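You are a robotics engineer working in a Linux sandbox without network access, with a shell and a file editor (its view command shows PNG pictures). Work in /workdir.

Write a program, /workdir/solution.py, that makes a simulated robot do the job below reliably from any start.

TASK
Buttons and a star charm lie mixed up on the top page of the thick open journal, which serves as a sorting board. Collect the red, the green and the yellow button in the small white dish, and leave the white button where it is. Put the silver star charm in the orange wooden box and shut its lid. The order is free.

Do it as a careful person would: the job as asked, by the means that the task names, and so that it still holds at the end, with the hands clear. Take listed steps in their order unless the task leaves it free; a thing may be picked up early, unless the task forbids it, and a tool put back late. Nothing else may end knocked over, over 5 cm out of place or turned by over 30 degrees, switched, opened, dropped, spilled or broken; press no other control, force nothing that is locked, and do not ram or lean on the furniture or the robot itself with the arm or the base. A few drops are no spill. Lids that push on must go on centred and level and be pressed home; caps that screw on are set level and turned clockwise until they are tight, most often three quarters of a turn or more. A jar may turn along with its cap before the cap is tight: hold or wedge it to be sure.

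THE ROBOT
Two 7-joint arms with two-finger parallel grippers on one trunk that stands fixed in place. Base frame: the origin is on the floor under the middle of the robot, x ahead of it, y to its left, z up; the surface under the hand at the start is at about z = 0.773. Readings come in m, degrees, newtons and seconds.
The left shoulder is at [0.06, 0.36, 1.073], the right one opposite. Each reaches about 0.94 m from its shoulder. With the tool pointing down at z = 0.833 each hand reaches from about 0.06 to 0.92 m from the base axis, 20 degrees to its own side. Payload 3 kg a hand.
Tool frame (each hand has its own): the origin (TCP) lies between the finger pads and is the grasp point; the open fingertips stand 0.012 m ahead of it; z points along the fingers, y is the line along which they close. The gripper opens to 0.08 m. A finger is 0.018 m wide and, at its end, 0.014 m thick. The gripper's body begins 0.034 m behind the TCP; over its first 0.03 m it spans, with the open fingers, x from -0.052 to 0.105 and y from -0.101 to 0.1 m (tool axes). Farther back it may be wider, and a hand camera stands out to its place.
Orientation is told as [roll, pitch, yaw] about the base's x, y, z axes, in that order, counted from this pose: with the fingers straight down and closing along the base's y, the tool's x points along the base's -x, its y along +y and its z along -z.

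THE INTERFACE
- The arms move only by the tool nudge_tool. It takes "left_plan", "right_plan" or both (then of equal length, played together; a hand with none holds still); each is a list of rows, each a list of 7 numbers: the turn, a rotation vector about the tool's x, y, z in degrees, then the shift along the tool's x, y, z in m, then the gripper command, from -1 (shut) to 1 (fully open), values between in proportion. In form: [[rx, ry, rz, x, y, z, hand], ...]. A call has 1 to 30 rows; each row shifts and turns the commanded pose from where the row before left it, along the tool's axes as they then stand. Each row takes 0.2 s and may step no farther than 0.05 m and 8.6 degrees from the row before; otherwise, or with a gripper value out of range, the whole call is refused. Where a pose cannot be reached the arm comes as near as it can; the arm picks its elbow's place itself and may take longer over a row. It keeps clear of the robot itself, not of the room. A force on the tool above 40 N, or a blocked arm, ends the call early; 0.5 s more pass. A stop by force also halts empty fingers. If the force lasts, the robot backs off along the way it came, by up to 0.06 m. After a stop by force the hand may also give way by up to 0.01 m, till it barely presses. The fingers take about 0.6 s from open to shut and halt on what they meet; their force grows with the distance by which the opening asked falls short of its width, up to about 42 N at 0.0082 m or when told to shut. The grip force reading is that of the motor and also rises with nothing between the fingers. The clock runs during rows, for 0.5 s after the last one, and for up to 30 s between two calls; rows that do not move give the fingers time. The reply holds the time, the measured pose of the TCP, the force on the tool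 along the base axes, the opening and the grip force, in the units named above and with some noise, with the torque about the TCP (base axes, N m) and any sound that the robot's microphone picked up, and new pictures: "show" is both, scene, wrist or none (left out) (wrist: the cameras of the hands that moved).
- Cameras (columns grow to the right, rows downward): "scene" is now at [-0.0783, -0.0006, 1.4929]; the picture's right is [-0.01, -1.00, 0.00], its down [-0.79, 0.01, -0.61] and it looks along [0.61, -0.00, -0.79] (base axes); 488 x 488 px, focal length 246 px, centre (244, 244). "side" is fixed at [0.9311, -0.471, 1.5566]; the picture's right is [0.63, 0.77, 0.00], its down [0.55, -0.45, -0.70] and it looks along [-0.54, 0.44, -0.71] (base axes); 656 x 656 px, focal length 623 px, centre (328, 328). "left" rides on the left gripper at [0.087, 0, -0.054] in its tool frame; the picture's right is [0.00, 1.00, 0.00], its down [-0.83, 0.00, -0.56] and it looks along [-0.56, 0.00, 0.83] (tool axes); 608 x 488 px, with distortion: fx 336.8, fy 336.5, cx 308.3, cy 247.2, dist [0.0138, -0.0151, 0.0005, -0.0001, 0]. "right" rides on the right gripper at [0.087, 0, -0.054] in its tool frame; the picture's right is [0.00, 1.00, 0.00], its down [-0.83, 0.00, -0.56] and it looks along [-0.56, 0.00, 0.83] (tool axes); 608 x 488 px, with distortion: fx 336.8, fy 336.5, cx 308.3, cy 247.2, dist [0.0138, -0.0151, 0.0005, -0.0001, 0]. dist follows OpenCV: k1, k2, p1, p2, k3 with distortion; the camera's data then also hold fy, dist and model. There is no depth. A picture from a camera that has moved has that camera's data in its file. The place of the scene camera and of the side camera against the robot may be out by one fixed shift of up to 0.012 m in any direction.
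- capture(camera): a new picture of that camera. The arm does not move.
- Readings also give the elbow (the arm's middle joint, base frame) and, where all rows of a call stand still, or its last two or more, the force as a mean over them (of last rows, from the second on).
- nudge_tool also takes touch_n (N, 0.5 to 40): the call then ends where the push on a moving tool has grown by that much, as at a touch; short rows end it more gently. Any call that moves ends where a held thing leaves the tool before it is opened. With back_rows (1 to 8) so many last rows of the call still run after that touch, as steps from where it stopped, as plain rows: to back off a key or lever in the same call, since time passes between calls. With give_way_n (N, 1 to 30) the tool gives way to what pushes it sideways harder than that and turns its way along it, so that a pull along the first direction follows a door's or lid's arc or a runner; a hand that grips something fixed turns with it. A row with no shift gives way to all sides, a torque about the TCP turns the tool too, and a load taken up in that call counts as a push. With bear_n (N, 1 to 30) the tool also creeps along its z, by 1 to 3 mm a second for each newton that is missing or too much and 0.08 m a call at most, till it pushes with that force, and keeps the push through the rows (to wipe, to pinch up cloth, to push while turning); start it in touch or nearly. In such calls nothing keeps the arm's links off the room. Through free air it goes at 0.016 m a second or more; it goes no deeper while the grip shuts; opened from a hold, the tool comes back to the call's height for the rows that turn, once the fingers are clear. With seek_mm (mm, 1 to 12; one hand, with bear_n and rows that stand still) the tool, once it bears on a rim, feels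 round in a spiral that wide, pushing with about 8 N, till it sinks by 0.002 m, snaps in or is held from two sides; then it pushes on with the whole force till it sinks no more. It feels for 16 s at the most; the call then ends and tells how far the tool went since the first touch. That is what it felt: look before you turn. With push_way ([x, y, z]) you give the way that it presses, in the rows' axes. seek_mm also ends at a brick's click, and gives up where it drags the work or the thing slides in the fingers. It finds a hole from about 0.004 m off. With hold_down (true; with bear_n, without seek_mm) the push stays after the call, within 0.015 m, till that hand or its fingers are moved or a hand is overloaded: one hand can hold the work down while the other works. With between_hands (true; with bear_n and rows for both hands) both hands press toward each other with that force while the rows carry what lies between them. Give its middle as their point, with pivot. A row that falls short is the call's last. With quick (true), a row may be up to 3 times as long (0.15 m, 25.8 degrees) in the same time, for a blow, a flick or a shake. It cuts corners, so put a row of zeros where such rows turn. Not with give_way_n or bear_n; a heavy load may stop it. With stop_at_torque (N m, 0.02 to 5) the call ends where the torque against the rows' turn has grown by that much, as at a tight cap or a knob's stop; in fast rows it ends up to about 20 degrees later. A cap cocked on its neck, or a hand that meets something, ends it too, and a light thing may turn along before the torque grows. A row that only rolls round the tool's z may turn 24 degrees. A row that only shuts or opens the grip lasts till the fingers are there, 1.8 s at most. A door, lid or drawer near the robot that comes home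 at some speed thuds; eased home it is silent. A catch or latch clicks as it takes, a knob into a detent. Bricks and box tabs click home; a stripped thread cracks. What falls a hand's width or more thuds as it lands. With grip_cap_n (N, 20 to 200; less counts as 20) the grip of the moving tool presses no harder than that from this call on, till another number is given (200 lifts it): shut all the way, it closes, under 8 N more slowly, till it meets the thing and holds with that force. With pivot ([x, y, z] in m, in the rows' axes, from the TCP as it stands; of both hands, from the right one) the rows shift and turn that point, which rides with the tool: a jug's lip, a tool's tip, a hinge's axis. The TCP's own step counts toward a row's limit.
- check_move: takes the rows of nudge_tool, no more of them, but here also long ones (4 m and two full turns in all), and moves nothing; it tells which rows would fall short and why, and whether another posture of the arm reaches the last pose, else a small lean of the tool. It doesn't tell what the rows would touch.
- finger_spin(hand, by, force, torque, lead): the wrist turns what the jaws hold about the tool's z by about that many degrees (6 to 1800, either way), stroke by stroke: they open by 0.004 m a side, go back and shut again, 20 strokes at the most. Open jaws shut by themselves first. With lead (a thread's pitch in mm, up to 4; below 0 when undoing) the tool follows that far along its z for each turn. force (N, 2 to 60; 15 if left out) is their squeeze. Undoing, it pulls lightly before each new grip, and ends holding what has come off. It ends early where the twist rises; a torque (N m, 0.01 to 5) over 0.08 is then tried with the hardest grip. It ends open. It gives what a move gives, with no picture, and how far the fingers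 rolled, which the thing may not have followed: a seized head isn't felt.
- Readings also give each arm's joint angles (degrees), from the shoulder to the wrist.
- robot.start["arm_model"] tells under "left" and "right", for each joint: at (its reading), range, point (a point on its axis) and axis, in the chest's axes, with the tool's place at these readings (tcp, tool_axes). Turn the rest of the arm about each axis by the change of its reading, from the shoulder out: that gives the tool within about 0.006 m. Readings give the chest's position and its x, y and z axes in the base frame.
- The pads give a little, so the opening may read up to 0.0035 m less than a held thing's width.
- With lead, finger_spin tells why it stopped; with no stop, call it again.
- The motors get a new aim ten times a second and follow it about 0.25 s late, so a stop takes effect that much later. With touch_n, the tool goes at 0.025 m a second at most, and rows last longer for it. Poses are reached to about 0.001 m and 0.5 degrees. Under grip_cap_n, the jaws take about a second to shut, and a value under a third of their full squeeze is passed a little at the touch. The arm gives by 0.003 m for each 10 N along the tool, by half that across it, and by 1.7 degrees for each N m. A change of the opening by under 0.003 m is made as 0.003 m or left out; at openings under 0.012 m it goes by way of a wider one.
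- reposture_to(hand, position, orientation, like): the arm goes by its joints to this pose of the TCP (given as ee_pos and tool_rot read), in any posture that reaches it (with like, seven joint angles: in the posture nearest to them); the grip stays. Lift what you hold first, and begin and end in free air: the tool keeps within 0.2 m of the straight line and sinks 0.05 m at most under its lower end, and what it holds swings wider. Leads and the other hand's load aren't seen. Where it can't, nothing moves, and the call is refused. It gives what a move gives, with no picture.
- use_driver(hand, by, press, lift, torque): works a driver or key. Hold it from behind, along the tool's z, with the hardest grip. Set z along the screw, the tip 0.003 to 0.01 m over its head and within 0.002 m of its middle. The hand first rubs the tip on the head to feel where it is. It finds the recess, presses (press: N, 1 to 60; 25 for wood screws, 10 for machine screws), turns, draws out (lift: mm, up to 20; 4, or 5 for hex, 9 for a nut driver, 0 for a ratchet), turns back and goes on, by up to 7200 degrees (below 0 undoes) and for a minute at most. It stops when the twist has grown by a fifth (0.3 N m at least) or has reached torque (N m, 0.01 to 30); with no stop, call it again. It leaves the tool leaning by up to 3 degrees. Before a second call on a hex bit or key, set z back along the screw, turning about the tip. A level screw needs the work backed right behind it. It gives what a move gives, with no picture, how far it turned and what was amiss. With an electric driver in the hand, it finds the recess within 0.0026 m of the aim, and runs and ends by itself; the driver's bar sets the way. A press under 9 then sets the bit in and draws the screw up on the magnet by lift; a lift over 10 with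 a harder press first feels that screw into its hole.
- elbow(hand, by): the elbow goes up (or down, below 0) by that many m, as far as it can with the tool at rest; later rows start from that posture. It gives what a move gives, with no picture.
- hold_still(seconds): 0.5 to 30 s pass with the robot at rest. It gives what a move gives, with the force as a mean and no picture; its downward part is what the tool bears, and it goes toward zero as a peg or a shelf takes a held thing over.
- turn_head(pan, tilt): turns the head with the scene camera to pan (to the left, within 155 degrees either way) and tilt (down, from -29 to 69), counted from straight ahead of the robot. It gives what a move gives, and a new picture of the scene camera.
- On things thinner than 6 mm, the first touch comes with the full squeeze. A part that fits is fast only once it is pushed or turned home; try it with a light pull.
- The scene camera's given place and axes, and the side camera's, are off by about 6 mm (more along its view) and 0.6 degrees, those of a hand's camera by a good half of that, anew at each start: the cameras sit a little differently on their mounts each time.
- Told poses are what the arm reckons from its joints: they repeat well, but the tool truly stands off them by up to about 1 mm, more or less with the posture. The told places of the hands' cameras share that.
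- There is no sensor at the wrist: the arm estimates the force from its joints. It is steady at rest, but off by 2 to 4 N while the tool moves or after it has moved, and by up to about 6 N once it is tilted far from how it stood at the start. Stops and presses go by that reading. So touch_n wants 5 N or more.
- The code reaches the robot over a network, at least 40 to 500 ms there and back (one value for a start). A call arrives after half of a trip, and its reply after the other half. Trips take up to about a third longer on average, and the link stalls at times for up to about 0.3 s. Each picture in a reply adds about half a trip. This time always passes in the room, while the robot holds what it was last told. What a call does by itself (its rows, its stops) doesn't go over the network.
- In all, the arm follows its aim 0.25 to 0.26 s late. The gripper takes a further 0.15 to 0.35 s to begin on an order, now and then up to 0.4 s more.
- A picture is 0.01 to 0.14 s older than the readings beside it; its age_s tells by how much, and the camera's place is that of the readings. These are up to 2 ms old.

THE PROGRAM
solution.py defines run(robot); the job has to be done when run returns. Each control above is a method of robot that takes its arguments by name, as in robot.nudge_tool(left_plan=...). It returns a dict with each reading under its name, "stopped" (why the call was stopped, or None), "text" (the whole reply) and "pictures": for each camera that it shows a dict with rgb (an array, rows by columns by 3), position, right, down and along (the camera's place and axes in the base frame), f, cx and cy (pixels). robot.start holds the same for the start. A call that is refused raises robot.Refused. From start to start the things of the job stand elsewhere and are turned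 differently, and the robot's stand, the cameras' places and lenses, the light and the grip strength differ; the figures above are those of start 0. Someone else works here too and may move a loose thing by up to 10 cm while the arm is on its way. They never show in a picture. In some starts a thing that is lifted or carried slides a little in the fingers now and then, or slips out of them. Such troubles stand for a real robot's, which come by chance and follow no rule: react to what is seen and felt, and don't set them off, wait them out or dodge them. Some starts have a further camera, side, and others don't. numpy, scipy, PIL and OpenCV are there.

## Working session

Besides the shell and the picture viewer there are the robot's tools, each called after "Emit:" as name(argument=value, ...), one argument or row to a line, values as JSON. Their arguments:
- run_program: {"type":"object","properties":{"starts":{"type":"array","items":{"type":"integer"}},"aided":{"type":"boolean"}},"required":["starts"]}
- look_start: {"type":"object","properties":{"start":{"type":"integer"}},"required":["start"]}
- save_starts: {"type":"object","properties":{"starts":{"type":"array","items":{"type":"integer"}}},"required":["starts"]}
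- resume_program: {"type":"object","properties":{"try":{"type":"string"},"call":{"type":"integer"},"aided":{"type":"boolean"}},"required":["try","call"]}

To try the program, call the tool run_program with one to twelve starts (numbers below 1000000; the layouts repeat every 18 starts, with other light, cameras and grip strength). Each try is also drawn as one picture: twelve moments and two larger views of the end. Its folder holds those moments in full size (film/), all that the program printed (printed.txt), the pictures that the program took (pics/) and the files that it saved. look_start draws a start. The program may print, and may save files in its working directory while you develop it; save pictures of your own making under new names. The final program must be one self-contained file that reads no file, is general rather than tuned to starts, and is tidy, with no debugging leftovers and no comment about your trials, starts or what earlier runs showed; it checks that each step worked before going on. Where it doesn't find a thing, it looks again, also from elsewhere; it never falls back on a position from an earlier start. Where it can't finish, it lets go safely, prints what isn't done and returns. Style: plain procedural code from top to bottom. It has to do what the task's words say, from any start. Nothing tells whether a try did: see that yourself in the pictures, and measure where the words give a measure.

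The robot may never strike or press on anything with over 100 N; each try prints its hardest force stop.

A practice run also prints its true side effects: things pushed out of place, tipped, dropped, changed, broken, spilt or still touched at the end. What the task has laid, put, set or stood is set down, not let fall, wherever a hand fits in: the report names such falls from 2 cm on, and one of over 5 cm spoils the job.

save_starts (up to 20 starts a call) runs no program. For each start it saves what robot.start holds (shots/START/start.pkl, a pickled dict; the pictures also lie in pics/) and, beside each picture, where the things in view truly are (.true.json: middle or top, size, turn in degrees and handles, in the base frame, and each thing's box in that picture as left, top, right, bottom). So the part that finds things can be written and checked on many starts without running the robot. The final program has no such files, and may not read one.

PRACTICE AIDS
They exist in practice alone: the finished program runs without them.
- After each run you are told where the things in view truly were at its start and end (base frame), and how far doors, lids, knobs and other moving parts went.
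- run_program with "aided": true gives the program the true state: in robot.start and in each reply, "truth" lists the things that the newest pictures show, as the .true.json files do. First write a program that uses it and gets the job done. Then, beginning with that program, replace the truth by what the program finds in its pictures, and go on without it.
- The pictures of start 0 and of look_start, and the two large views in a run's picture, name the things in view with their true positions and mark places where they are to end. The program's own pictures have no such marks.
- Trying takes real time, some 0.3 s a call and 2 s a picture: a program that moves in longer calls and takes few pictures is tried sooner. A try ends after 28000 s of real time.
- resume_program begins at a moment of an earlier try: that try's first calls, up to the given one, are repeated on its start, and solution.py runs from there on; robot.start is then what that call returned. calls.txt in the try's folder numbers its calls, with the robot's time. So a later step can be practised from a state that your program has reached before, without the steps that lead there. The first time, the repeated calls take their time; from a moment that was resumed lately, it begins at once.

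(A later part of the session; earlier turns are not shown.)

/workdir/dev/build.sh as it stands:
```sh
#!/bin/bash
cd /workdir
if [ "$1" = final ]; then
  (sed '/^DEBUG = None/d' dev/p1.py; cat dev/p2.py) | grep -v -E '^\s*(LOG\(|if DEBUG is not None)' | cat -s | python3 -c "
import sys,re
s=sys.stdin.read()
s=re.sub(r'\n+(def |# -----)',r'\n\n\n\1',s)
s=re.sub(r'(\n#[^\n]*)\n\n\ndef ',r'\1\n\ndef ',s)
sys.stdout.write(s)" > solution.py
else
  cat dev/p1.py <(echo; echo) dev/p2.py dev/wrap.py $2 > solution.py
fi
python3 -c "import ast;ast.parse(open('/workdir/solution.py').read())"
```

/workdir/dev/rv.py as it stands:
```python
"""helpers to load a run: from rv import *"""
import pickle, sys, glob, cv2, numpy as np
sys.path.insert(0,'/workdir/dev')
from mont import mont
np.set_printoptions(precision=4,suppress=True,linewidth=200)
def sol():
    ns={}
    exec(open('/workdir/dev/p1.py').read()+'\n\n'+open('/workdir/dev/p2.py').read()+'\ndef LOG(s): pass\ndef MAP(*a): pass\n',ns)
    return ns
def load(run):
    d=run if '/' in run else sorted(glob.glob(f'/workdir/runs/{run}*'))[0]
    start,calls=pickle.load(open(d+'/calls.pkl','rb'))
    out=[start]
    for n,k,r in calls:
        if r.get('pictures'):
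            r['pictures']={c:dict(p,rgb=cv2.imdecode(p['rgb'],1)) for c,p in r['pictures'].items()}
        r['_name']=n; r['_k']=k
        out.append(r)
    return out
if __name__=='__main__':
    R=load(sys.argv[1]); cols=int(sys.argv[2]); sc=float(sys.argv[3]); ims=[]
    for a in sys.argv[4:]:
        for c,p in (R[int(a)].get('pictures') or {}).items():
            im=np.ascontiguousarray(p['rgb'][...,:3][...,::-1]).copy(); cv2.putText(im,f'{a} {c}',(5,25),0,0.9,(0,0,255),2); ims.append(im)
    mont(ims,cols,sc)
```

```bash
cd /workdir; sed -n 481,960p dev/p2.py
```

```text
    ring = project(view, circle_edges(pose[:3], 0.017)[:, 0])
    ground = np.median(sample(view["log"], ring), 0)
    worst = 0.0
    for side in (1, -1):
        foot = corners(np.linspace(-0.011, 0.011, 8), side * np.linspace(0.017, 0.036, 8), (0.002,))
        pixels = project(view, pose[:3] + foot @ np.array([heading(yaw), heading(yaw + 90), UP]))
        change = sample(view["log"], pixels) - ground
        differs = np.linalg.norm(change - 0.7 * change.mean(1, keepdims=True), axis=1)
        worst = max(worst, np.mean(np.minimum(differs / 0.2, 1) * is_free(view, pixels)))
    return worst


def star_misfit(pose, yaw):
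    """The star is held with one point against one pad and the two opposite points against the other."""
    return wrap(pose[3] + 90 - yaw, 36)


def reaches(arm, pose, yaw, pitch):
    return stretch(arm, pose[:3] + UP * FINGERTIP, pitched(yaw, pitch)) < -0.013


def misses_at(state, pose):
    """Yaw and pitch of the grasps that have failed at this place."""
    return [(yaw, pitch) for place, yaw, pitch in state["misses"] if apart(pose, place) < 0.018]


def choose_grasp(state, hand, thing, pose, view, ground, tilt=LEVEL):
    """Yaw and pitch that reach the thing, with room for the hand and little turning; or None."""
    arm = state["arms"][hand]
    low, high = yaw_range(arm, pose)
    now = posture(state, hand)[1]
    first, step = (now + star_misfit(pose, now), 36) if thing == "star" else (now, 9)
    misses, options = misses_at(state, pose), []
    for yaw in np.arange(low + (first - low) % step, high, step):
        turning = abs(yaw - now) / 200 + 4 * clutter(view, pose, yaw) + abs(tilt @ heading(yaw + 90)) / 2
        for pitch in range(-18, 31, 3):
            if reaches(arm, pose, yaw, pitch):
                failed = sum(int(abs(wrap(yaw - y, 180)) < 25) + (abs(wrap(yaw - y)) < 25 and abs(pitch - p) < 9)
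                             for y, p in misses)
                cost = turning + abs(pitch) / 10 + 12 * obstruction(ground, thing, pose, yaw, pitch) + 1.5 * failed
                options.append((cost, yaw, pitch))
    LOG(f"grasp {np.array(min(options, default=0))} {obstruction(ground, thing, pose, *min(options)[1:]) if options else 0:.3f}")
    return min(options)[1:] if options else None


def hemmed_in(state, hand, thing, pose, view, ground):
    """Whether a fallen thing lies too close to something for the fingers, and has not been raked from there yet."""
    if pose[2] > TABLE_Z + 0.025 or any(apart(pose, place) < 0.008 for place in state["raked"]):
        return False
    grasp = choose_grasp(state, hand, thing, pose, view, ground)
    return grasp is not None and obstruction(ground, thing, pose, *grasp) + 0.16 * len(misses_at(state, pose)) > 0.3


def rake_out(state, hand, thing, pose, ground):
    """Drag the thing into the open, under the tips of the shut fingers."""
    arm, top, pitch = state["arms"][hand], pose[:3] + UP * STAR_HEIGHT, 24
    state["raked"].append(pose)
    options = [(obstruction(ground, thing, top, yaw, pitch, 0.0)
                + obstruction(ground, thing, pose[:3] + RAKE_STROKE * heading(yaw), yaw, pitch), yaw)
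               for yaw in np.arange(*yaw_range(arm, pose), 10) if reaches(arm, pose, yaw, pitch)]
    LOG(f"rake {np.array(min(options, default=0))}")
    if not options:
        return
    yaw = min(options)[1]
    place, lean = grasp_place(thing, top, yaw, pitch), pitched(yaw, pitch)
    if (travel(state, hand, drawn_back(place, lean, 0.01), yaw, lean, 0.0)
            and feel_down(state, hand, drawn_back(place, lean, -0.008), yaw, lean)
            and posture(state, hand)[0][2] < place[2] + 0.008):
        end = posture(state, hand)[0] + RAKE_STROKE * heading(yaw)
        down = orientation(yaw, lean).T @ -UP
        move(state, hand, [(end, yaw, lean, 0.0)], step=0.004, bear_n=5, push_way=down.tolist())
    draw_back(state, hand, 0.025, 0.0)


def brush_over(state, hand, pose, ground):
    """Tip a star that stands on edge toward the open, with the shut fingers against its top."""
    arm, top = state["arms"][hand], pose[:3] + UP * 1.45 * STAR_RADIUS
    options = [(obstruction(ground, "star", top - RAKE_STROKE * heading(yaw), yaw, pitch, 0.0)
                + obstruction(ground, "star", pose[:3] + 0.015 * heading(yaw), yaw, pitch) / 2
                + (abs(wrap(yaw - pose[3] - 90, 180)) / 90) ** 2 + abs(pitch) / 1000, yaw, pitch)
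               for yaw in np.arange(*yaw_range(arm, pose), 10) for pitch in (-12, 0, 12, 24)
               if reaches(arm, pose, yaw, pitch)]
    LOG(f"brush {pose} {np.array(min(options, default=0))}")
    cost, yaw, pitch = min(options, default=(math.inf, 0, 0))
    if cost > 0.8:
        return
    place, lean = grasp_place("star", top, yaw, pitch), pitched(yaw, pitch)
    if travel(state, hand, place - RAKE_STROKE * heading(yaw), yaw, lean, 0.0):
        feel_down(state, hand, place + 0.005 * heading(yaw), yaw, lean)
    draw_back(state, hand, 0.025, 0.0)


def lay_star_flat(state):
    """The search has missed the fallen star, so it may stand on edge. True if it has been tipped over and seen."""
    trail, views, places = state["trails"].get("star"), state["views"], state["places"]
    if trail is None:
        return False
    tried = [(places[thing], 0.075) for thing in ("box", "dish") if thing in places]
    for pose in find_standing_stars(views, trail.mean(0)):
        if len(tried) > 4 or any(apart(pose, place) < radius for place, radius in tried):
            continue
        tried.append((pose, 0.02))
        hand = use(state, nearer_hand(state, pose))
        brush_over(state, hand, pose, ground_round(state, pose, look_round(state, hand, "star", pose, views[0])[2]))
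        for turn in (0, 100):
            view = look_from_above(state, hand, pose, posture(state, hand)[1] + turn)
            if spot(state, view, "star") is not None:
                return True
    return False


def close_in(state, hand, thing, pose, view):
    """Bring the open fingers just over the thing, looking at each step.

    Gives pose, view, yaw, pitch, and the tilt of a thing that has fallen on the journal (else None).
    """
    views, sightings = [], []
    if thing in state["carried"] or pose[2] < TABLE_Z + 0.045 or misses_at(state, pose):
        pose, view, views, sightings = look_round(state, hand, thing, pose, view)
    ground, first, height, measured = ground_round(state, pose, views), pose, 0.075, bool(sightings)
    perched = measured and pose[2] > TABLE_Z + 0.03 and len(misses_at(state, pose)) < 3
    tilt = tilt_of(thing, sightings, pose[2]) if perched else LEVEL
    if measured and hemmed_in(state, hand, thing, pose, view, ground):
        rake_out(state, hand, thing, pose, ground)
        return None
    for _ in range(6):
        grasp = choose_grasp(state, hand, thing, pose, view, ground, tilt)
        if grasp is None:
            return None
        yaw, pitch = grasp
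        lean = pitched(yaw, pitch)
        place = drawn_back(grasp_place(thing, pose, yaw, pitch), lean, height)
        arrived = travel(state, hand, place, yaw, lean, OPENING, look=True)
        closer = view_of(state, hand)
        seen = spot(state, closer, thing)
        if not arrived or seen is None and not measured:
            state["misses"].append((pose, yaw, pitch))
            return None
        steady = True     # a thing whose level was measured may be hidden or hard to see from here
        if seen is not None:
            level = at_level(closer, seen, pose[2])
            steady = apart(level, pose) < 0.012 and (measured or abs(seen[2] - pose[2]) < 0.02)
            pose, view = level if measured else seen, closer
            if perched:
                sightings.append((seen, closer))
                tilt = tilt_of(thing, sightings, pose[2])
                LOG(f"tilt {tilt}")
        if np.linalg.norm(pose[:3] - first[:3]) > 0.04:
            return None
        if steady and height < 0.05:
            yaw += star_misfit(pose, yaw) if thing == "star" else 0
            return pose, view, yaw, pitch, tilt if perched else None
        height = 0.03 if steady else 0.075
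    return None


def between_fingers(view, thing, pose):
    """The thing's pose as seen with the fingertips down beside it, or None."""
    if thing == "star":
        seen = fit_star(view, pose)[0]
        return seen if star_score(view, seen) > 0.4 else None
    return next((seen for seen in find_buttons(view, thing) if apart(seen, pose) < 0.03), None)


def pick_up(state, hand, thing, pose, view):
    """Take the thing from where it lies. True if it is in the fingers."""
    closed_in = close_in(state, hand, thing, pose, view)
    if closed_in is None:
        return False
    pose, view, yaw, pitch, tilt = closed_in
    # The journal's open cover gives way before a touch can be felt: there, go by the measured level.
    by_eye, tilt = tilt is not None, LEVEL if tilt is None else tilt
    lean, tolerance = pitched(yaw, pitch) + tilt, 0.0012 if thing == "star" and pitch else 0.002
    state["misses"].append((pose, yaw, pitch))
    for _ in range(3):
        place = grasp_place(thing, pose, yaw, pitch, tilt)
        if not travel(state, hand, drawn_back(place, lean, 0.01), yaw, lean):
            return False
        touched = feel_down(state, hand, drawn_back(place, lean, -0.0015 if by_eye else -0.012), yaw, lean, look=True)
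        rise = posture(state, hand)[0][2] - place[2]
        if not (touched or by_eye) or rise > 0.007:
            return False
        pose = at_level(view, pose, pose[2] + rise)
        low_view = view_of(state, hand)
        seen = between_fingers(low_view, thing, pose)
        if seen is not None:
            pose, view = at_level(low_view, seen, pose[2]), low_view
        off = grasp_place(thing, pose, yaw, pitch, tilt) - posture(state, hand)[0]
        LOG(f"touch {thing} rise {rise*1e3:.1f} seen {seen is not None} off {off @ heading(yaw)*1e3:.1f} {off @ heading(yaw + 90)*1e3:.1f} yaw {yaw:.0f} pitch {pitch} pose {pose.round(4)}")
        if abs(off @ heading(yaw)) < tolerance and abs(off @ heading(yaw + 90)) < 0.004:
            break
        draw_back(state, hand, 0.008, OPENING)
    else:
        return False
    set_opening(state, hand, 0.0)
    if holds(state, hand):
        draw_back(state, hand, 0.025, 0.0)
    LOG(f"grip {state['reading'][hand + '_gripper_width']}")
    if not holds(state, hand):
        return False
    state["misses"].pop()
    return True


# ---------------------------------------------------------------- putting down

def let_go(state, hand):
    """Open just enough to free what is held, and rise straight up."""
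    opening = state["reading"][hand + "_gripper_width"] + 0.008
    set_opening(state, hand, opening)
    place, yaw, lean = posture(state, hand)
    move(state, hand, [(place + UP * 0.03, yaw, lean, opening)], step=0.015)


def hover_over(state, hand, thing, z, yaw_for):
    """With something in the fingers, come to rest over the dish or the box. Gives its pose and the view."""
    arm = state["arms"][hand]
    for _ in range(6):
        before = state["places"][thing]
        yaw = yaw_for(before)
        if stretch(arm, np.r_[before[:2], TABLE_Z + FINGERTIP], LEVEL) > -0.003:
            break
        travel(state, hand, np.r_[before[:2], z], yaw, look=True)
        if not holds(state, hand):
            break
        view = view_of(state, hand)
        pose = spot(state, view, thing)
        if pose is None:
            pose, view = search(state, thing, hand)
        if pose is None:
            break
        if apart(pose, before) < 0.025 and abs(yaw_for(pose) - yaw) < 15:
            return pose, view
    return None, None


def put_in_dish(state, hand):
    """Set the held button down on a free part of the dish's floor."""
    arm = state["arms"][hand]
    for _ in range(3):
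        dish, view = hover_over(state, hand, "dish", clear_height(state),
                                lambda pose: np.clip(posture(state, hand)[1], *yaw_range(arm, pose)))
        if dish is None:
            return False
        others, now, options = buttons_in_dish(view, dish).values(), posture(state, hand)[1], []
        for yaw in np.arange(*yaw_range(arm, dish), 10):
            for side in (1, -1):
                point = dish + side * 0.0135 * heading(yaw)
                crowding = sum(abs(apart(point, other) - 0.0245) for other in others)
                options.append((200 * crowding + abs(yaw - now) / 200, yaw, tuple(point)))
        _, yaw, point = min(options)
        place = np.array(point) + UP * (DISH_FLOOR + FINGERTIP + 0.0055)
        if travel(state, hand, place + UP * DISH_HEIGHT, yaw) and holds(state, hand):
            feel_down(state, hand, place, yaw, look=True)
        if not holds(state, hand):
            return False
        view = view_of(state, hand)
        rim = circle_edges(dish + UP * DISH_HEIGHT, 0.85 * DISH_RADIUS)[:, 0]
        pixels = project(view, rim)
        pale = np.mean(sample(view["hsv"], pixels[is_free(view, pixels)])[:, 1] < 0.28)
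        LOG(f"dish {dish.round(4)} rise {(posture(state, hand)[0][2] - place[2])*1e3:.1f} pale {pale:.2f}")
        if pale > 0.7 and posture(state, hand)[0][2] < place[2] + 0.01:
            let_go(state, hand)
            return True
        move(state, hand, [(np.r_[place[:2], clear_height(state)], yaw, LEVEL, 0.0)])
    return False


def put_in_box(state, hand):
    """Set the held star down in the box, with the hand's flat side toward the open lid."""
    arm = state["arms"][hand]
    for _ in range(3):
        box, view = hover_over(state, hand, "box", clear_height(state) + 0.01,
                               lambda pose: nearest_yaw(arm, pose, pose[3]))
        if box is None:
            return False
        yaw = nearest_yaw(arm, box, box[3])
        place = box[:3] - 0.012 * heading(box[3]) + UP * (BOX_FLOOR + FINGERTIP + 0.0045)
        if travel(state, hand, np.r_[place[:2], clear_height(state)], yaw) and holds(state, hand):
            feel_down(state, hand, place, yaw, look=True)
        if not holds(state, hand):
            return False
        view = view_of(state, hand)
        orange = colour_mask(view["hsv"], "orange", 0.8)[(box_mask(view, box) & view["free"]) > 0].mean()
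        LOG(f"box {box.round(4)} yaw {yaw:.0f} rise {(posture(state, hand)[0][2] - place[2])*1e3:.1f} orange {orange:.2f}")
        if orange > 0.7 and posture(state, hand)[0][2] < place[2] + 0.012:
            let_go(state, hand)
            return True
        move(state, hand, [(np.r_[place[:2], clear_height(state)], yaw, LEVEL, 0.0)])
    return False


def put_aside(state, hand):
    """Set down what is still held where it was picked up, or else where the hand is."""
    place, yaw, lean = posture(state, hand)
    if "picked" in state["arms"][hand]:
        place, yaw, lean = state["arms"][hand]["picked"]
        travel(state, hand, place, yaw, lean)
    feel_down(state, hand, drawn_back(place, lean, TABLE_Z + FINGERTIP - 0.005 - place[2]), yaw, lean)
    let_go(state, hand)


# ---------------------------------------------------------------- the steps of the job

def carry(state, hand, thing, pose, view, put):
    """Pick the thing up and put it down; note where to look for it afterwards."""
    if not pick_up(state, use(state, hand), thing, pose, view):
        LOG(f"pick {thing} failed")
        draw_back(state, hand, 0.03, OPENING)
        return False
    picked = state["arms"][hand]["picked"] = posture(state, hand)
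    state["carried"].add(thing)
    done = put(state, hand)
    LOG(f"put {thing} {done} at {posture(state, hand)[0]}")
    if not done and holds(state, hand):
        put_aside(state, hand)
    end = state["places"][thing] = np.r_[posture(state, hand)[0][:2], TABLE_Z]
    state["trails"][thing] = np.linspace(end, picked[0], 2 + int(apart(end, picked[0]) / 0.06))
    return done


def star_hand(state, star, box):
    """The hand that best reaches both the star and the box, and can face the lid."""
    def cost(hand):
        arm = state["arms"][hand]
        far = max(stretch(arm, np.r_[p[:2], p[2] + FINGERTIP], LEVEL) for p in (star, box))
        askew = abs(wrap(nearest_yaw(arm, box, box[3]) - box[3]))
        return askew / 10 + 100 * max(far + 0.015, 0) + apart(arm["shoulder"], box) + 0.3 * (hand != state["hand"])
    return min(HANDS, key=cost)


def star_seen_in_box(state, hand):
    """Look whether the star lies where it was set down, from two heights if need be."""
    for z in (clear_height(state), clear_height(state) + 0.05):
        box = state["places"]["box"]
        view = look_from_above(state, hand, box[:3] + 0.03 * heading(box[3]), box[3], z)
        box = spot(state, view, "box")
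        if box is not None and any(apart(pose, state["places"]["star"]) < 0.016 and in_box(box, view, pose)
                                   for pose in find_stars(view)):
            return True
    return False


def box_the_star(state):
    for _ in range(ATTEMPTS):
        if "box" not in state["places"] and search(state, "box")[0] is None:
            return
        use(state, star_hand(state, expected_place(state, "star"), state["places"]["box"]))
        star, view = search(state, "star")
        if star is None and lay_star_flat(state):
            star, view = search(state, "star")
        if star is None:
            return
        spot(state, view, "box")
        box = state["places"]["box"]
        hand = star_hand(state, star, box)
        if in_box(box, view, star):
            state["star_in_box"] = True
        elif carry(state, hand, "star", star, view, put_in_box):
            state["star_in_box"] = star_seen_in_box(state, hand)
        if state["star_in_box"]:
            return


def shut_lid(state):
    """Tip the lid over from behind with the shut fingers, then feel that it lies flat."""
    for _ in range(4):
        box = state["places"]["box"]
        top = box[:3] + UP * (BOX_HEIGHT + LID_THICKNESS + FINGERTIP)
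        behind, over = (top + heading(box[3]) * back + UP * 0.045 for back in (BOX_DEPTH / 2 + 0.06, 0.005))
        hand = use(state, nearer_hand(state, box, (box[:3] + behind) / 2))
        arm = state["arms"][hand]
        yaw, lean = nearest_yaw(arm, behind, box[3]), roomy_lean(arm, behind)
        travel(state, hand, drawn_back(behind, lean, clear_height(state) - behind[2]), yaw, lean, 0.0, look=True)
        seen = spot(state, view_of(state, hand), "box")
        if seen is None:
            seen = search(state, "box")[0]
        LOG(f"lid box {seen} was {box}")
        if seen is None:
            return
        moved = apart(seen, box) > 0.01 or abs(wrap(seen[3] - box[3])) > 8
        if moved or not travel(state, hand, behind, yaw, lean, 0.0):
            continue
        top -= 0.012 * heading(box[3])
        move(state, hand, [(over, yaw, LEVEL, 0.0), (top + UP * 0.015, yaw, LEVEL, 0.0)], step=0.005)
        touched = feel_down(state, hand, top - UP * 0.006, yaw)
        LOG(f"lid touched {touched} rise {(posture(state, hand)[0][2] - top[2])*1e3:.1f}")
        if touched and abs(posture(state, hand)[0][2] - top[2]) < 0.005:
            state["places"]["box"] = np.r_[box[:4], 0.0]
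            state["lid_shut"] = True
            return


def look_into_dish(state, hand, expected):
    """The colours that lie in the dish. Glare can hide a colour, so look from other sides for expected ones."""
    inside = set()
    for turn in (0, 90, 90):
        before, yaw = state["places"]["dish"], posture(state, hand)[1] + turn
        view = look_from_above(state, use(state, hand), before, yaw, clear_height(state) + 0.02)
        dish = spot(state, view, "dish")
        if dish is None:
            dish, view = search(state, "dish")
        if dish is None:
            break
        for colour, place in buttons_in_dish(view, dish).items():
            state["places"][colour] = place
            inside.add(colour)
        if inside >= expected:
            break
    return inside


def collect_buttons(state):
    if "dish" not in state["places"] and search(state, "dish")[0] is None:
        return
    tries = dict.fromkeys(BUTTONS, 0)
    while True:
        wanted = [colour for colour in BUTTONS if colour not in state["in_dish"] and tries[colour] < ATTEMPTS]
        if not wanted:
            return
        colour, dish = wanted[0], state["places"]["dish"]
        tries[colour] += 1
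        use(state, nearer_hand(state, dish, expected_place(state, colour)))
        pose, view = search(state, colour)
        if pose is None:
            tries[colour] = ATTEMPTS
            continue
        hand = nearer_hand(state, pose, dish)
        if apart(pose, dish) < DISH_RADIUS - 0.008 or carry(state, hand, colour, pose, view, put_in_dish):
            state["in_dish"] = look_into_dish(state, hand, state["in_dish"] | {colour})
            LOG(f"inside {state['in_dish']}")


def clear_hands(state):
    """Set down whatever is still held, and take both hands away."""
    for hand in HANDS:
        try:
            if holds(state, hand):
                put_aside(state, hand)
            park(state, hand)
        except state["robot"].Refused as reason:
            print(f"The {hand} hand could not be cleared:", reason)


def run(robot):
    state = {
        "robot": robot,
        "reading": robot.start,
        "arms": {hand: describe_arm(robot.start, hand) for hand in HANDS},
        "hand": None,             # the hand at work
        "places": {},             # where each thing was last seen
        "page": np.r_[np.mean(WORK_AREA, 1), TABLE_Z],     # the table's middle, till the buttons are seen
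        "carried": set(),         # things that have left their first place
        "trails": {},             # the way back from where a thing left the fingers
        "hunches": [],            # faint stars that have been followed in this search
        "views": [],              # what this search for the star has seen
        "misses": [],             # grasps that failed
        "raked": [],              # places from which something has been raked
        "star_in_box": False,
        "lid_shut": False,
        "in_dish": set(),
    }
    try:
        survey(state)
        LOG(f"survey {state['places']}")
        box_the_star(state)
        if state["star_in_box"]:
            shut_lid(state)
        collect_buttons(state)
    except robot.Refused as reason:
        print("The robot refused a call:", reason)
    clear_hands(state)
    undone = [f"the {colour} button is not in the dish" for colour in BUTTONS if colour not in state["in_dish"]]
    if not state["star_in_box"]:
        undone.append("the star is not in the box")
    if not state["lid_shut"]:
        undone.append("the lid is not shut")
    print("Not done: " + "; ".join(undone) + "." if undone else "Done.")
```

```bash
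cd /workdir; cat dev/stand.py; echo -----; cat dev/wrap.py; echo -----; cat dev/drop2.py; echo ----; cat dev/dr.sh
```

```text
# ---- dev: stand things on edge
ATTEMPTS=20
_carry=carry
PLAN={'star':[(-.17,-.03,0),(-.085,-.03,.013),(0,0,.062)],'red':[(-.17,-.03,0)],'green':[(-.085,-.03,.013)],'yellow':[]}
def _rep(state,hand,p,axes,like):
    e=Rotation.from_matrix(axes@TOOL_DOWN).as_euler('xyz',degrees=True)
    state['reading']=state['robot'].reposture_to(hand=hand,position=[float(x) for x in p],orientation=e.tolist(),like=like)
def _rows(state,hand,d,n,op):
    axes=tool_pose(state['reading'],hand)[1]
    state['reading']=state['robot'].nudge_tool(**{hand+'_plan':[[0,0,0,*map(float,axes.T@d/n),2*op/.08-1]]*n})
def carry(state, hand, thing, pose, view, put):
    s0=state.setdefault('_s0',pose[:2].copy())
    def dropper(state,hand):
        dx,dy,g=PLAN[thing].pop(0); arm=state['arms'][hand]; t=s0+[dx,dy]; b=bearing(arm,t); hi=np.r_[t,1.02]
        travel(state,hand,hi,b)
        _rep(state,hand,hi,orientation(b+180,pitched(b+180,87)),[0,0,0,150,0,130,-180])
        LOG(f"staged {state['reading'][hand+'_joint angles']} {state['reading'][hand+'_elbow']}")
        _rows(state,hand,UP*(TABLE_Z+g+.062-1.02),25,0.0)
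        set_opening(state,hand,0.03); p=tool_pose(state['reading'],hand)[0]
        _rows(state,hand,hi-p,10,0.03)
        _rep(state,hand,hi,orientation(b,LEVEL),[0,0,0,130,0,50,0]); set_opening(state,hand,0.0)
        tr=[(x['name'],x.get('centre'),x.get('tilt')) for x in with_picture(state,hand).get('truth',[]) if ('star charm' in x['name'] or 'button' in x['name']) and apart(x['centre'],t)<.08]
        LOG(f'DROPPED {thing} at {p} {tr}')
        return False
    return _carry(state,hand,thing,pose,view,dropper if PLAN[thing] else put)
-----


# ---- dev wrapper
import pickle as _pk, time as _time
_TR=[]; _CALLS=[]; np.set_printoptions(precision=4,suppress=True,linewidth=300)
def LOG(s): _TR.append(str(s))
_MAPS=[]
def MAP(levels,views,pose):
    if not views: return 'map -'
    g=np.mgrid[-80:81,-80:81]*.002; pts=pose[:3]+np.stack([g[0],g[1],0*g[0]],-1)
    top=cv2.remap(np.clip(np.exp(views[0]['log'])-25,0,255).astype(np.uint8),project(views[0],pts).astype(np.float32),None,1)
    _MAPS.append((levels.copy(),top,pose.copy())); _pk.dump(_MAPS,open('maps.pkl','wb')); return f'map {len(_MAPS)}'
class _R:
    def __init__(s,r): s.r=r; s.start=r.start; s.Refused=r.Refused; s.n=0
    def __getattr__(s,name):
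        def f(**k):
            out=getattr(s.r,name)(**k); s.n+=1
            _CALLS.append((name,k,{a:(b if a!='pictures' else {c:dict(p,rgb=cv2.imencode('.png',p['rgb'])[1]) for c,p in (b or {}).items()}) for a,b in out.items()}))
            h='left' if 'left_plan' in k or k.get('camera')=='left' else 'right'
            snd=[l for l in out['text'].split('\n') if l.startswith('heard')]
            _TR.append(f"  [{s.n}] {name[:5]} {h} n{len(k.get(h+'_plan',[]))} t{out.get('t')} {out.get(h+'_ee_pos')} {out.get(h+'_tool_rot')} w{out.get(h+'_gripper_width')} {'PIC' if out.get('pictures') else ''} {snd or ''} {(out.get('stopped') or '')[:90]}")
            return out
        return f
_run=run
def run(robot):
    try: _run(_R(robot))
    finally:
        open('trace.txt','w').write('\n'.join(_TR)+'\n'); _pk.dump((robot.start,_CALLS),open('calls.pkl','wb'))
-----


# ---- dev: drop each thing once, at a random point on its way
_carry=carry
def carry(state, hand, thing, pose, view, put):
    seen=state.setdefault('_dropped',set())
    if '_rng' not in state: state['_rng']=np.random.default_rng(int(np.asarray(state['robot'].start['pictures']['scene']['rgb']).sum())%100000)
    def dropper(state,hand):
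        seen.add(thing); arm=state['arms'][hand]; at=arm['picked'][0]
        goal=state['places']['box' if thing=='star' else 'dish'][:3]
        f=state['_rng'].uniform(*FR)
        p=np.r_[at[:2]+(goal[:2]-at[:2])*f,clear_height(state)]
        travel(state,hand,p,np.clip(posture(state,hand)[1],*yaw_range(arm,p)))
        set_opening(state,hand,0.03); set_opening(state,hand,0.0)
        LOG(f'DROPPED {thing} at {p} f {f:.2f}')
        return put(state,hand)
    return _carry(state,hand,thing,pose,view,put if thing in seen else dropper)
FR=(0.1,0.9)
----
#!/bin/bash
# one line per drop: what happened until the next grip
for f in /workdir/runs/$1*/trace.txt; do echo "== $f"; awk '/^  \[/{n=$1; if($0~/held thing/) printf " SLIP"; if($0~/thud/ && !drop) printf " thud"; next}
/^DROPPED/{printf "\n%s DROP %s", n,$2; drop=0; next}
/^search .* None/{printf "."; next}
/^search/{gsub(/[\[\]]/,""); printf " found%s(%.3f %.3f)",n,$3,$4; next}
/^ground level/{printf " lv%.3f",$3; next}
/^grasp/{gsub(/[\[\]]/,""); g=sprintf("c%.1f y%.0f p%.0f",$2,$3,$4); next}
/^rake/{printf " RAKE%s",n; next}
/^brush/{printf " BRUSH%s %s",n,$0; next}
/^tilt/{printf " T"; next}
/^touch/{printf " t[r%s %s]",$4,substr($6,1,1); next}
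/^pick .* failed/{printf " FAIL%s{%s}",n,g; next}
/^grip/{printf " grip%s{%s}",$2,g; next}
/^put .* True/{printf " PUT"; next}
END{print ""}' $f; done
```

```bash
cd /workdir; ls runs | tail -5; du -sh runs; df -h . | tail -1
```

```text
028_start72017
029_start72015
030_start72015
031_start54000
032_start54017
3.9G	runs
/dev/vda        252G  6.5G   75G   8% /
```

```bash
cd /workdir; cat dev/res.py; echo ----; head -c 1500 dev/resume_x.py; echo; echo ----; python3 - <<'E'
import pickle
s=pickle.load(open('shots/0/start.pkl','rb'))
print(s['arm_model']['right']['range']); print(s['arm_model']['right']['point'], s['arm_model']['right']['tcp'])
E
grep -v '^grasp\|^spot' runs/029_start72015/trace.txt | head -30 | cut -c1-200
```

```text
# python3 res.py RUN CALL thing hand -> dev/resume_x.py : state for resuming after a drop
from rv import *
import re
run,call,thing=sys.argv[1],int(sys.argv[2]),sys.argv[3]
d=f'/workdir/runs/{run}'; R=load(d); S=sol()
arms={h:S['describe_arm'](R[0],h) for h in ('left','right')}
for h in arms:
    for r in R[1:3]:
        if h in (r.get('pictures') or {}):
            e,s=S['mount_error'](r,h)
            if s>arms[h]['error_score']: arms[h].update(error=e,error_score=s)
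T=open(d+'/trace.txt').read()
places=eval(re.search(r'survey (.*)',T)[1],{'array':np.array})
hand='left' if 'left_plan' in R[call]['_k'] else 'right'
arms[hand]['opening']=0.0
pick=[r for r in R[:call] if r.get('_name')=='nudge_tool' and hand+'_plan' in r['_k'] and .01<r[hand+'_gripper_width']<.027][0][hand+'_ee_pos']
end=np.r_[R[call][hand+'_ee_pos'][:2],.76]
st=dict(arms=arms,hand=hand,carried={thing},places=dict(places,**{thing:end}),page=np.median([places[c] for c in S['BUTTONS']],0),trails={thing:np.linspace(end,pick,2+int(S['apart'](end,pick)/.06))})
np.set_printoptions(precision=8,linewidth=300)
open('/workdir/dev/resume_x.py','w').write(f'''
from numpy import array, float32
_ST={st!r}
def describe_arm(start,hand): return _ST['arms'][hand]
def survey(state): state.update(_ST)
def collect_buttons(state): pass
def shut_lid(state): pass
ATTEMPTS=5
''')
----

from numpy import array, float32
_ST={'arms': {'left': {'shoulder': array([0.06  , 0.36  , 1.0729]), 'span': np.float64(0.7193399230899717), 'hand_length': np.float64(0.20702625000000002), 'wrist_offset': np.float64(0.08798537189968365), 'yaw_per_roll': np.float64(1.0), 'roll_range': array([-209.,  119.]), 'opening': 0.0, 'error': array([ 0.00003213, -0.00064951,  0.00040611,  0.07582092]), 'error_score': np.float64(0.6391816735267639), 'gains': array([1.0070372 , 0.99339396, 1.0033228 ], dtype=float32)}, 'right': {'shoulder': array([ 0.06  , -0.36  ,  1.0729]), 'span': np.float64(0.7193489897118736), 'hand_length': np.float64(0.20698871000000002), 'wrist_offset': np.float64(0.08800866314984238), 'yaw_per_roll': np.float64(-1.0), 'roll_range': array([-209.,  119.]), 'opening': 0.0799, 'error': array([ 0.00017958,  0.00135568,  0.0042702 , -0.17021125]), 'error_score': np.float64(0.6536657810211182), 'gains': array([1.0564485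 , 0.9924136 , 0.95166546], dtype=float32)}}, 'hand': 'left', 'carried': {'star'}, 'places': {'dish': array([ 0.3809, -0.2044,  0.7594]), 'box': array([  0.3929,   0.2578,   0.76  , 169.781 , 110.    ]), 'red': array([ 0.6162, -0.0748,  0.8237]), 'green': array([ 0.6745, -0.0579,  0.8213]), 'yellow': array([ 0.7335, -0.0411,  0.8198]), 'star': array([0.5159, 0.1121, 0.76  ])}, 'page': array([ 0.6745, -0.0579,  0.8213]), 'trails': {'star': array([[ 0.5159    ,  0.1121    ,  0.76      ],
       [ 0.55083333,  0.07123333,  0.78493333],
       [ 0.58576667,  
----
[[-164.0, 164.0], [-99.0, 99.0], [-164.0, 164.0], [6.0, 174.0], [-164.0, 164.0], [-33.0, 179.0], [-209.0, 119.0]]
[[0.06, -0.36, 0.0], [0.06, -0.36, 0.0], [0.0377, -0.3659, 0.3152], [0.1152, -0.3383, 0.3212], [0.4675, -0.2139, 0.2], [0.4675, -0.2139, 0.2], [0.5504, -0.1848, 0.093]] [0.5504, -0.1848, -0.007]
survey {'dish': array([ 0.3809, -0.2044,  0.7594]), 'box': array([  0.3929,   0.2578,   0.76  , 169.781 , 110.    ]), 'red': array([ 0.6162, -0.0748,  0.8237]), 'green': array([ 0.6745, -0.0579,  0.82
  [1] nudge left n5 t39.6 [0.5159, 0.1115, 0.9798] [-0.1, 0.0, -145.9] w0.036 PIC  
search star [ 0.5464  0.0798  0.8115 22.6049]
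  [2] nudge left n17 t46.9 [0.5975, 0.0262, 0.9801] [0.0, 12.1, -46.8] w0.036 PIC  
  [3] nudge left n4 t48.6 [0.548, 0.0376, 0.9797] [0.0, 12.0, -47.4] w0.036 PIC  
  [4] nudge left n4 t50.2 [0.5912, 0.0755, 0.9798] [0.0, 12.0, -47.0] w0.036 PIC  
ground level 0.8109 n 4 True [0.5461 0.0799 0.8109] [np.float64(0.8141), np.float64(0.8099), np.float64(0.8129), np.float64(0.8115)]
map 1
  [5] nudge left n11 t60.4 [0.5459, 0.0793, 0.8979] [-0.1, 0.0, 6.6] w0.036 PIC  
tilt [ 2.7538 -6.66    0.    ]
  [6] nudge left n10 t65.3 [0.5454, 0.0797, 0.8902] [0.1, 0.0, -63.9] w0.036   
  [7] nudge left n10 t68.1 [0.5447, 0.0799, 0.8529] [0.0, 0.0, -63.2] w0.036 PIC  
tilt [ 2.6659 -6.4903  0.    ]
  [8] nudge left n5 t71.4 [0.5451, 0.082, 0.8325] [-0.2, -7.1, -65.3] w0.036   
  [9] nudge left n8 t73.8 [0.5459, 0.0818, 0.8212] [-0.3, -7.1, -65.3] w0.036 PIC  
touch star rise -1.6 seen False off 1.8 -0.5 yaw -65 pitch 0 pose [ 0.5468  0.0786  0.8093 24.8958]
  [10] nudge left n1 t75.3 [0.5455, 0.0817, 0.8212] [-0.3, -7.1, -64.8] w0.0204   
  [11] nudge left n6 t77.2 [0.5444, 0.0848, 0.8454] [-0.3, -7.1, -64.8] w0.0204   
grip 0.0204
  [12] nudge left n22 t80.7 [0.4501, 0.1919, 0.8971] [2.8, -1.1, -142.4] w0.0 PIC ['heard: thud'] stopped in row 14 (left hand): the held thing left the tool; the commanded pose is now the
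put star False at [0.4501 0.1919 0.8971]
  [13] nudge left n5 t82.6 [0.4498, 0.1921, 0.98] [-0.1, 0.0, -142.4] w0.036 PIC  
search star None
  [14] nudge left n15 t88.8 [0.4701, 0.1694, 0.9799] [0.0, 0.1, -48.0] w0.036 PIC  
  [15] nudge left n16 t95.2 [0.4891, 0.1177, 0.98] [0.1, 0.1, -148.0] w0.036 PIC  
  [16] nudge left n30 t104.4 [0.4859, 0.2063, 0.98] [-0.2, 0.1, 75.5] w0.036   
  [17] nudge left n4 t105.9 [0.4863, 0.2134, 0.98] [-0.3, 0.1, 90.1] w0.036 PIC  
search star None
  [18] nudge left n21 t113.4 [0.5016, 0.1336, 0.9802] [-0.3, 0.1, -48.0] w0.036 PIC  
search star None
```

```bash
cd /workdir; dev/build.sh dev dev/resume_x.py; tail -8 solution.py | cut -c1-150
```

```text
       [ 0.6207    , -0.0105    ,  0.8348    ]])}}
def describe_arm(start,hand): return _ST['arms'][hand]
def survey(state): state.update(_ST)
def collect_buttons(state): pass
def shut_lid(state): pass
ATTEMPTS=5

_ST['places']['star']=array([0.4501,0.1919,.76]); _ST['trails']={'star':np.linspace([0.4501,0.1919,.76],[.5455,.0817,.82],4)}
```

Emit:
resume_program(
  try="028_start72015",
  call=12,
  aided=true,
)

```text
start 72015: the program ran to its end; ended at 198 s after 38 calls; force stops 0; side effects: none; picture: runs/033_start72015/film.png
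truly, at the start (base frame, m): star charm middle [0.62, -0.012, 0.824], turned -90.0 degrees; wooden trinket box middle [0.393, 0.257, 0.774], turned 79.0 degrees; trinket box lid middle [0.344, 0.267, 0.821], turned to 110.0 degrees (shut 0.0, open 110.0); button middle [0.617, -0.074, 0.824], turned -90.0 degrees; trinket dish middle [0.381, -0.204, 0.773], turned 69.0 degrees; button middle [0.674, -0.058, 0.824], turned -90.0 degrees; button middle [0.732, -0.042, 0.824], turned -90.0 degrees; first journal insert middle [0.664, -0.023, 0.817], turned to -0.0 degrees (shut 0.0, open 180.0); jellyfish chipboard shape middle [0.655, -0.158, 0.775], turned -90.0 degrees; striped paper square middle [0.722, -0.181, 0.777], its own corners [[0.696, -0.168, 0.777], [0.71, -0.207, 0.777], [0.748, -0.194, 0.777], [0.735, -0.155, 0.777]], 100% lying open; second journal insert middle [0.666, -0.023, 0.806], turned to -0.0 degrees (shut 0.0, open 175.0); octopus paper square middle [0.724, -0.18, 0.776], its own corners [[0.71, -0.155, 0.776], [0.699, -0.194, 0.776], [0.738, -0.205, 0.776], [0.75, -0.166, 0.776]], 100% lying open; chipboard backing board middle [0.667, -0.202, 0.773], turned -90.0 degrees; button middle [0.697, 0.01, 0.824], turned -90.0 degrees; third journal insert middle [0.668, -0.026, 0.794], turned to -0.0 degrees (shut 0.0, open 160.0); jellyfish page middle [0.701, -0.24, 0.775], its own corners [[0.624, -0.113, 0.775], [0.608, -0.355, 0.774], [0.774, -0.368, 0.774], [0.796, -0.124, 0.775]], 100% lying open
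truly, at the end (base frame, m): star charm middle [0.394, 0.255, 0.765], turned -136.0 degrees; wooden trinket box middle [0.393, 0.257, 0.774], turned 79.0 degrees; trinket box lid middle [0.344, 0.267, 0.821], turned to 110.0 degrees (shut 0.0, open 110.0); button middle [0.617, -0.073, 0.824], turned -91.0 degrees; trinket dish middle [0.381, -0.204, 0.773], turned 69.0 degrees; button middle [0.675, -0.058, 0.824], turned -91.0 degrees; button middle [0.733, -0.043, 0.824], turned -91.0 degrees; glue cap middle [0.662, -0.46, 0.935], turned 162.0 degrees; blank hang tag middle [0.535, 0.48, 0.761], turned -88.0 degrees; kelp sticker middle [0.543, -0.404, 0.774], its own corners [[0.529, -0.375, 0.774], [0.529, -0.432, 0.774], [0.557, -0.432, 0.774], [0.557, -0.375, 0.774]], 100% lying open; eraser middle [0.52, 0.35, 0.766], turned -70.0 degrees; star charm middle [0.406, 0.285, 0.765], turned 128.0 degrees; fair winds sticker middle [0.576, -0.404, 0.774], its own corners [[0.564, -0.375, 0.774], [0.564, -0.432, 0.774], [0.588, -0.432, 0.774], [0.588, -0.375, 0.774]], 100% lying open; glue bottle middle [0.662, -0.46, 0.858], turned 162.0 degrees; bone folder middle [0.55, -0.62, 0.776], turned -78.0 degrees; starfish sticker middle [0.571, -0.342, 0.774], its own corners [[0.551, -0.316, 0.774], [0.551, -0.368, 0.774], [0.601, -0.368, 0.774], [0.601, -0.316, 0.774]], 100% lying open
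truly, parts that move: trinket box lid turns from 0 (shut) to 110 (open) degrees: 110 at the start, 110 to 110 on the way, 110 at the end; first journal insert turns from 0 (shut) to 180 (open) degrees: -0 at the start, -0 to 12.5 on the way, -0 at the end; second journal insert turns from 0 (shut) to 175 (open) degrees: -0 at the start, -0 to -0 on the way, -0 at the end; third journal insert turns from 0 (shut) to 160 (open) degrees: -0 at the start, -0 to -0 on the way, -0 at the end; journal cover turns from 0 (shut) to 190 (open) degrees: 190 at the start, 190 to 190 on the way, 190 at the end
Not done: the red button is not in the dish; the green button is not in the dish; the yellow button is not in the dish; the lid is not shut.
```

```bash
cd /workdir; dev/dr.sh 033; grep -c . runs/033*/trace.txt; grep -n -i 'held thing\|thud' runs/033*/trace.txt | cut -c1-160
```

```text
== /workdir/runs/033_start72015/trace.txt
 found[3](0.522 0.098) lv0.775 RAKE[6] thud FAIL[11]{c12.5 y-165 p30}... found[19](0.522 0.106) lv0.774 t[r-1.2 F] grip0.0204{c7.2 y-165 p21} PUT
77
23:  [10] nudge left n7 t83.6 [0.4974, 0.098, 0.7883] [0.4, 24.0, -178.4] w0.0  ['heard: thud'] 
```

View /workdir/start0/pics/000_side.png

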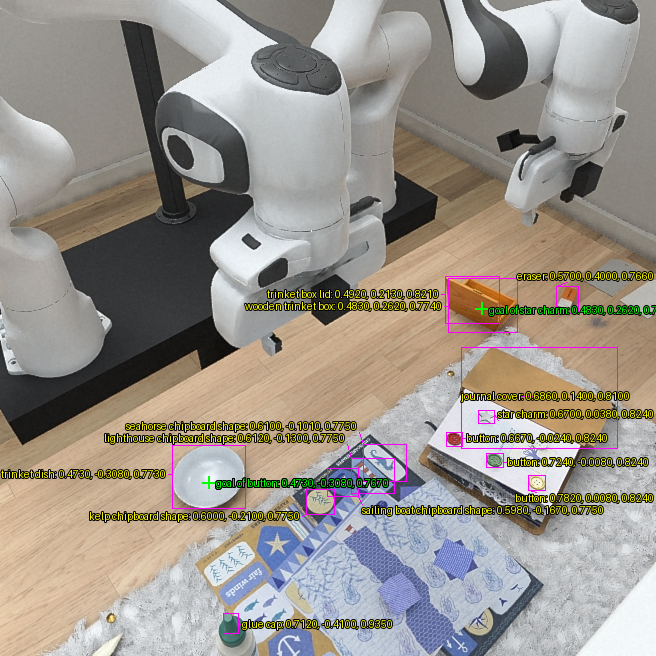

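```bash
cd /workdir; python3 - <<'E'
import json,glob
for s in range(18):
    d={}
    for f in glob.glob(f'shots/{s}/pics/*.true.json'):
        t=json.load(open(f)); t=t if isinstance(t,list) else t.get('things',t)
        for x in t:
            c=x.get('centre') or x.get('middle') or x.get('top')
            if c and x['name'] in('wooden trinket box','trinket dish','glue bottle','eraser') or (c and x['name']=='star charm' and c[2]>.8): d[x['name'].split()[-1]]=[round(v,2) for v in c[:2]]
    print(s,d)
E
```

```text
0 {'charm': [0.67, 0.04], 'box': [0.48, 0.26], 'dish': [0.47, -0.31], 'eraser': [0.57, 0.4]}
1 {'charm': [0.62, -0.01], 'box': [0.29, 0.16], 'dish': [0.35, -0.03], 'eraser': [0.52, 0.35]}
2 {'charm': [0.67, -0.01], 'box': [0.5, 0.03], 'dish': [0.45, -0.22], 'eraser': [0.57, 0.35]}
3 {'charm': [0.67, -0.01], 'box': [0.42, 0.17], 'dish': [0.45, -0.35], 'eraser': [0.57, 0.35]}
4 {'charm': [0.72, -0.01], 'box': [0.47, 0.14], 'dish': [0.47, -0.06], 'eraser': [0.62, 0.35]}
5 {'charm': [0.72, -0.01], 'box': [0.48, 0.15], 'dish': [0.4, -0.16], 'eraser': [0.62, 0.35]}
6 {'charm': [0.67, -0.06], 'box': [0.42, 0.26], 'dish': [0.39, -0.04], 'eraser': [0.57, 0.3]}
7 {'charm': [0.67, -0.01], 'box': [0.34, 0.13], 'dish': [0.36, -0.26]}
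8 {'charm': [0.62, -0.01], 'box': [0.37, 0.12], 'dish': [0.37, -0.14], 'eraser': [0.52, 0.35]}
9 {'charm': [0.72, -0.01], 'box': [0.44, 0.28], 'dish': [0.47, -0.2], 'eraser': [0.62, 0.35]}
10 {'charm': [0.62, -0.06], 'box': [0.42, 0.03], 'dish': [0.44, -0.1], 'eraser': [0.52, 0.3]}
11 {'charm': [0.62, -0.01], 'box': [0.39, 0.31], 'dish': [0.45, -0.04], 'eraser': [0.52, 0.35]}
12 {'charm': [0.62, -0.06], 'box': [0.34, 0.13], 'dish': [0.31, -0.13], 'eraser': [0.52, 0.3]}
13 {'charm': [0.67, 0.04], 'box': [0.35, 0.15], 'dish': [0.32, -0.19], 'eraser': [0.57, 0.4]}
14 {'charm': [0.72, -0.06], 'box': [0.42, -0.12], 'dish': [0.48, -0.27], 'eraser': [0.62, 0.3]}
15 {'charm': [0.62, -0.01], 'box': [0.39, 0.26], 'dish': [0.38, -0.2], 'eraser': [0.52, 0.35]}
16 {'charm': [0.72, 0.04], 'box': [0.42, 0.34], 'dish': [0.39, -0.09], 'eraser': [0.62, 0.4]}
17 {'charm': [0.67, 0.04], 'box': [0.41, 0.37], 'dish': [0.39, -0.27], 'eraser': [0.57, 0.4]}
```

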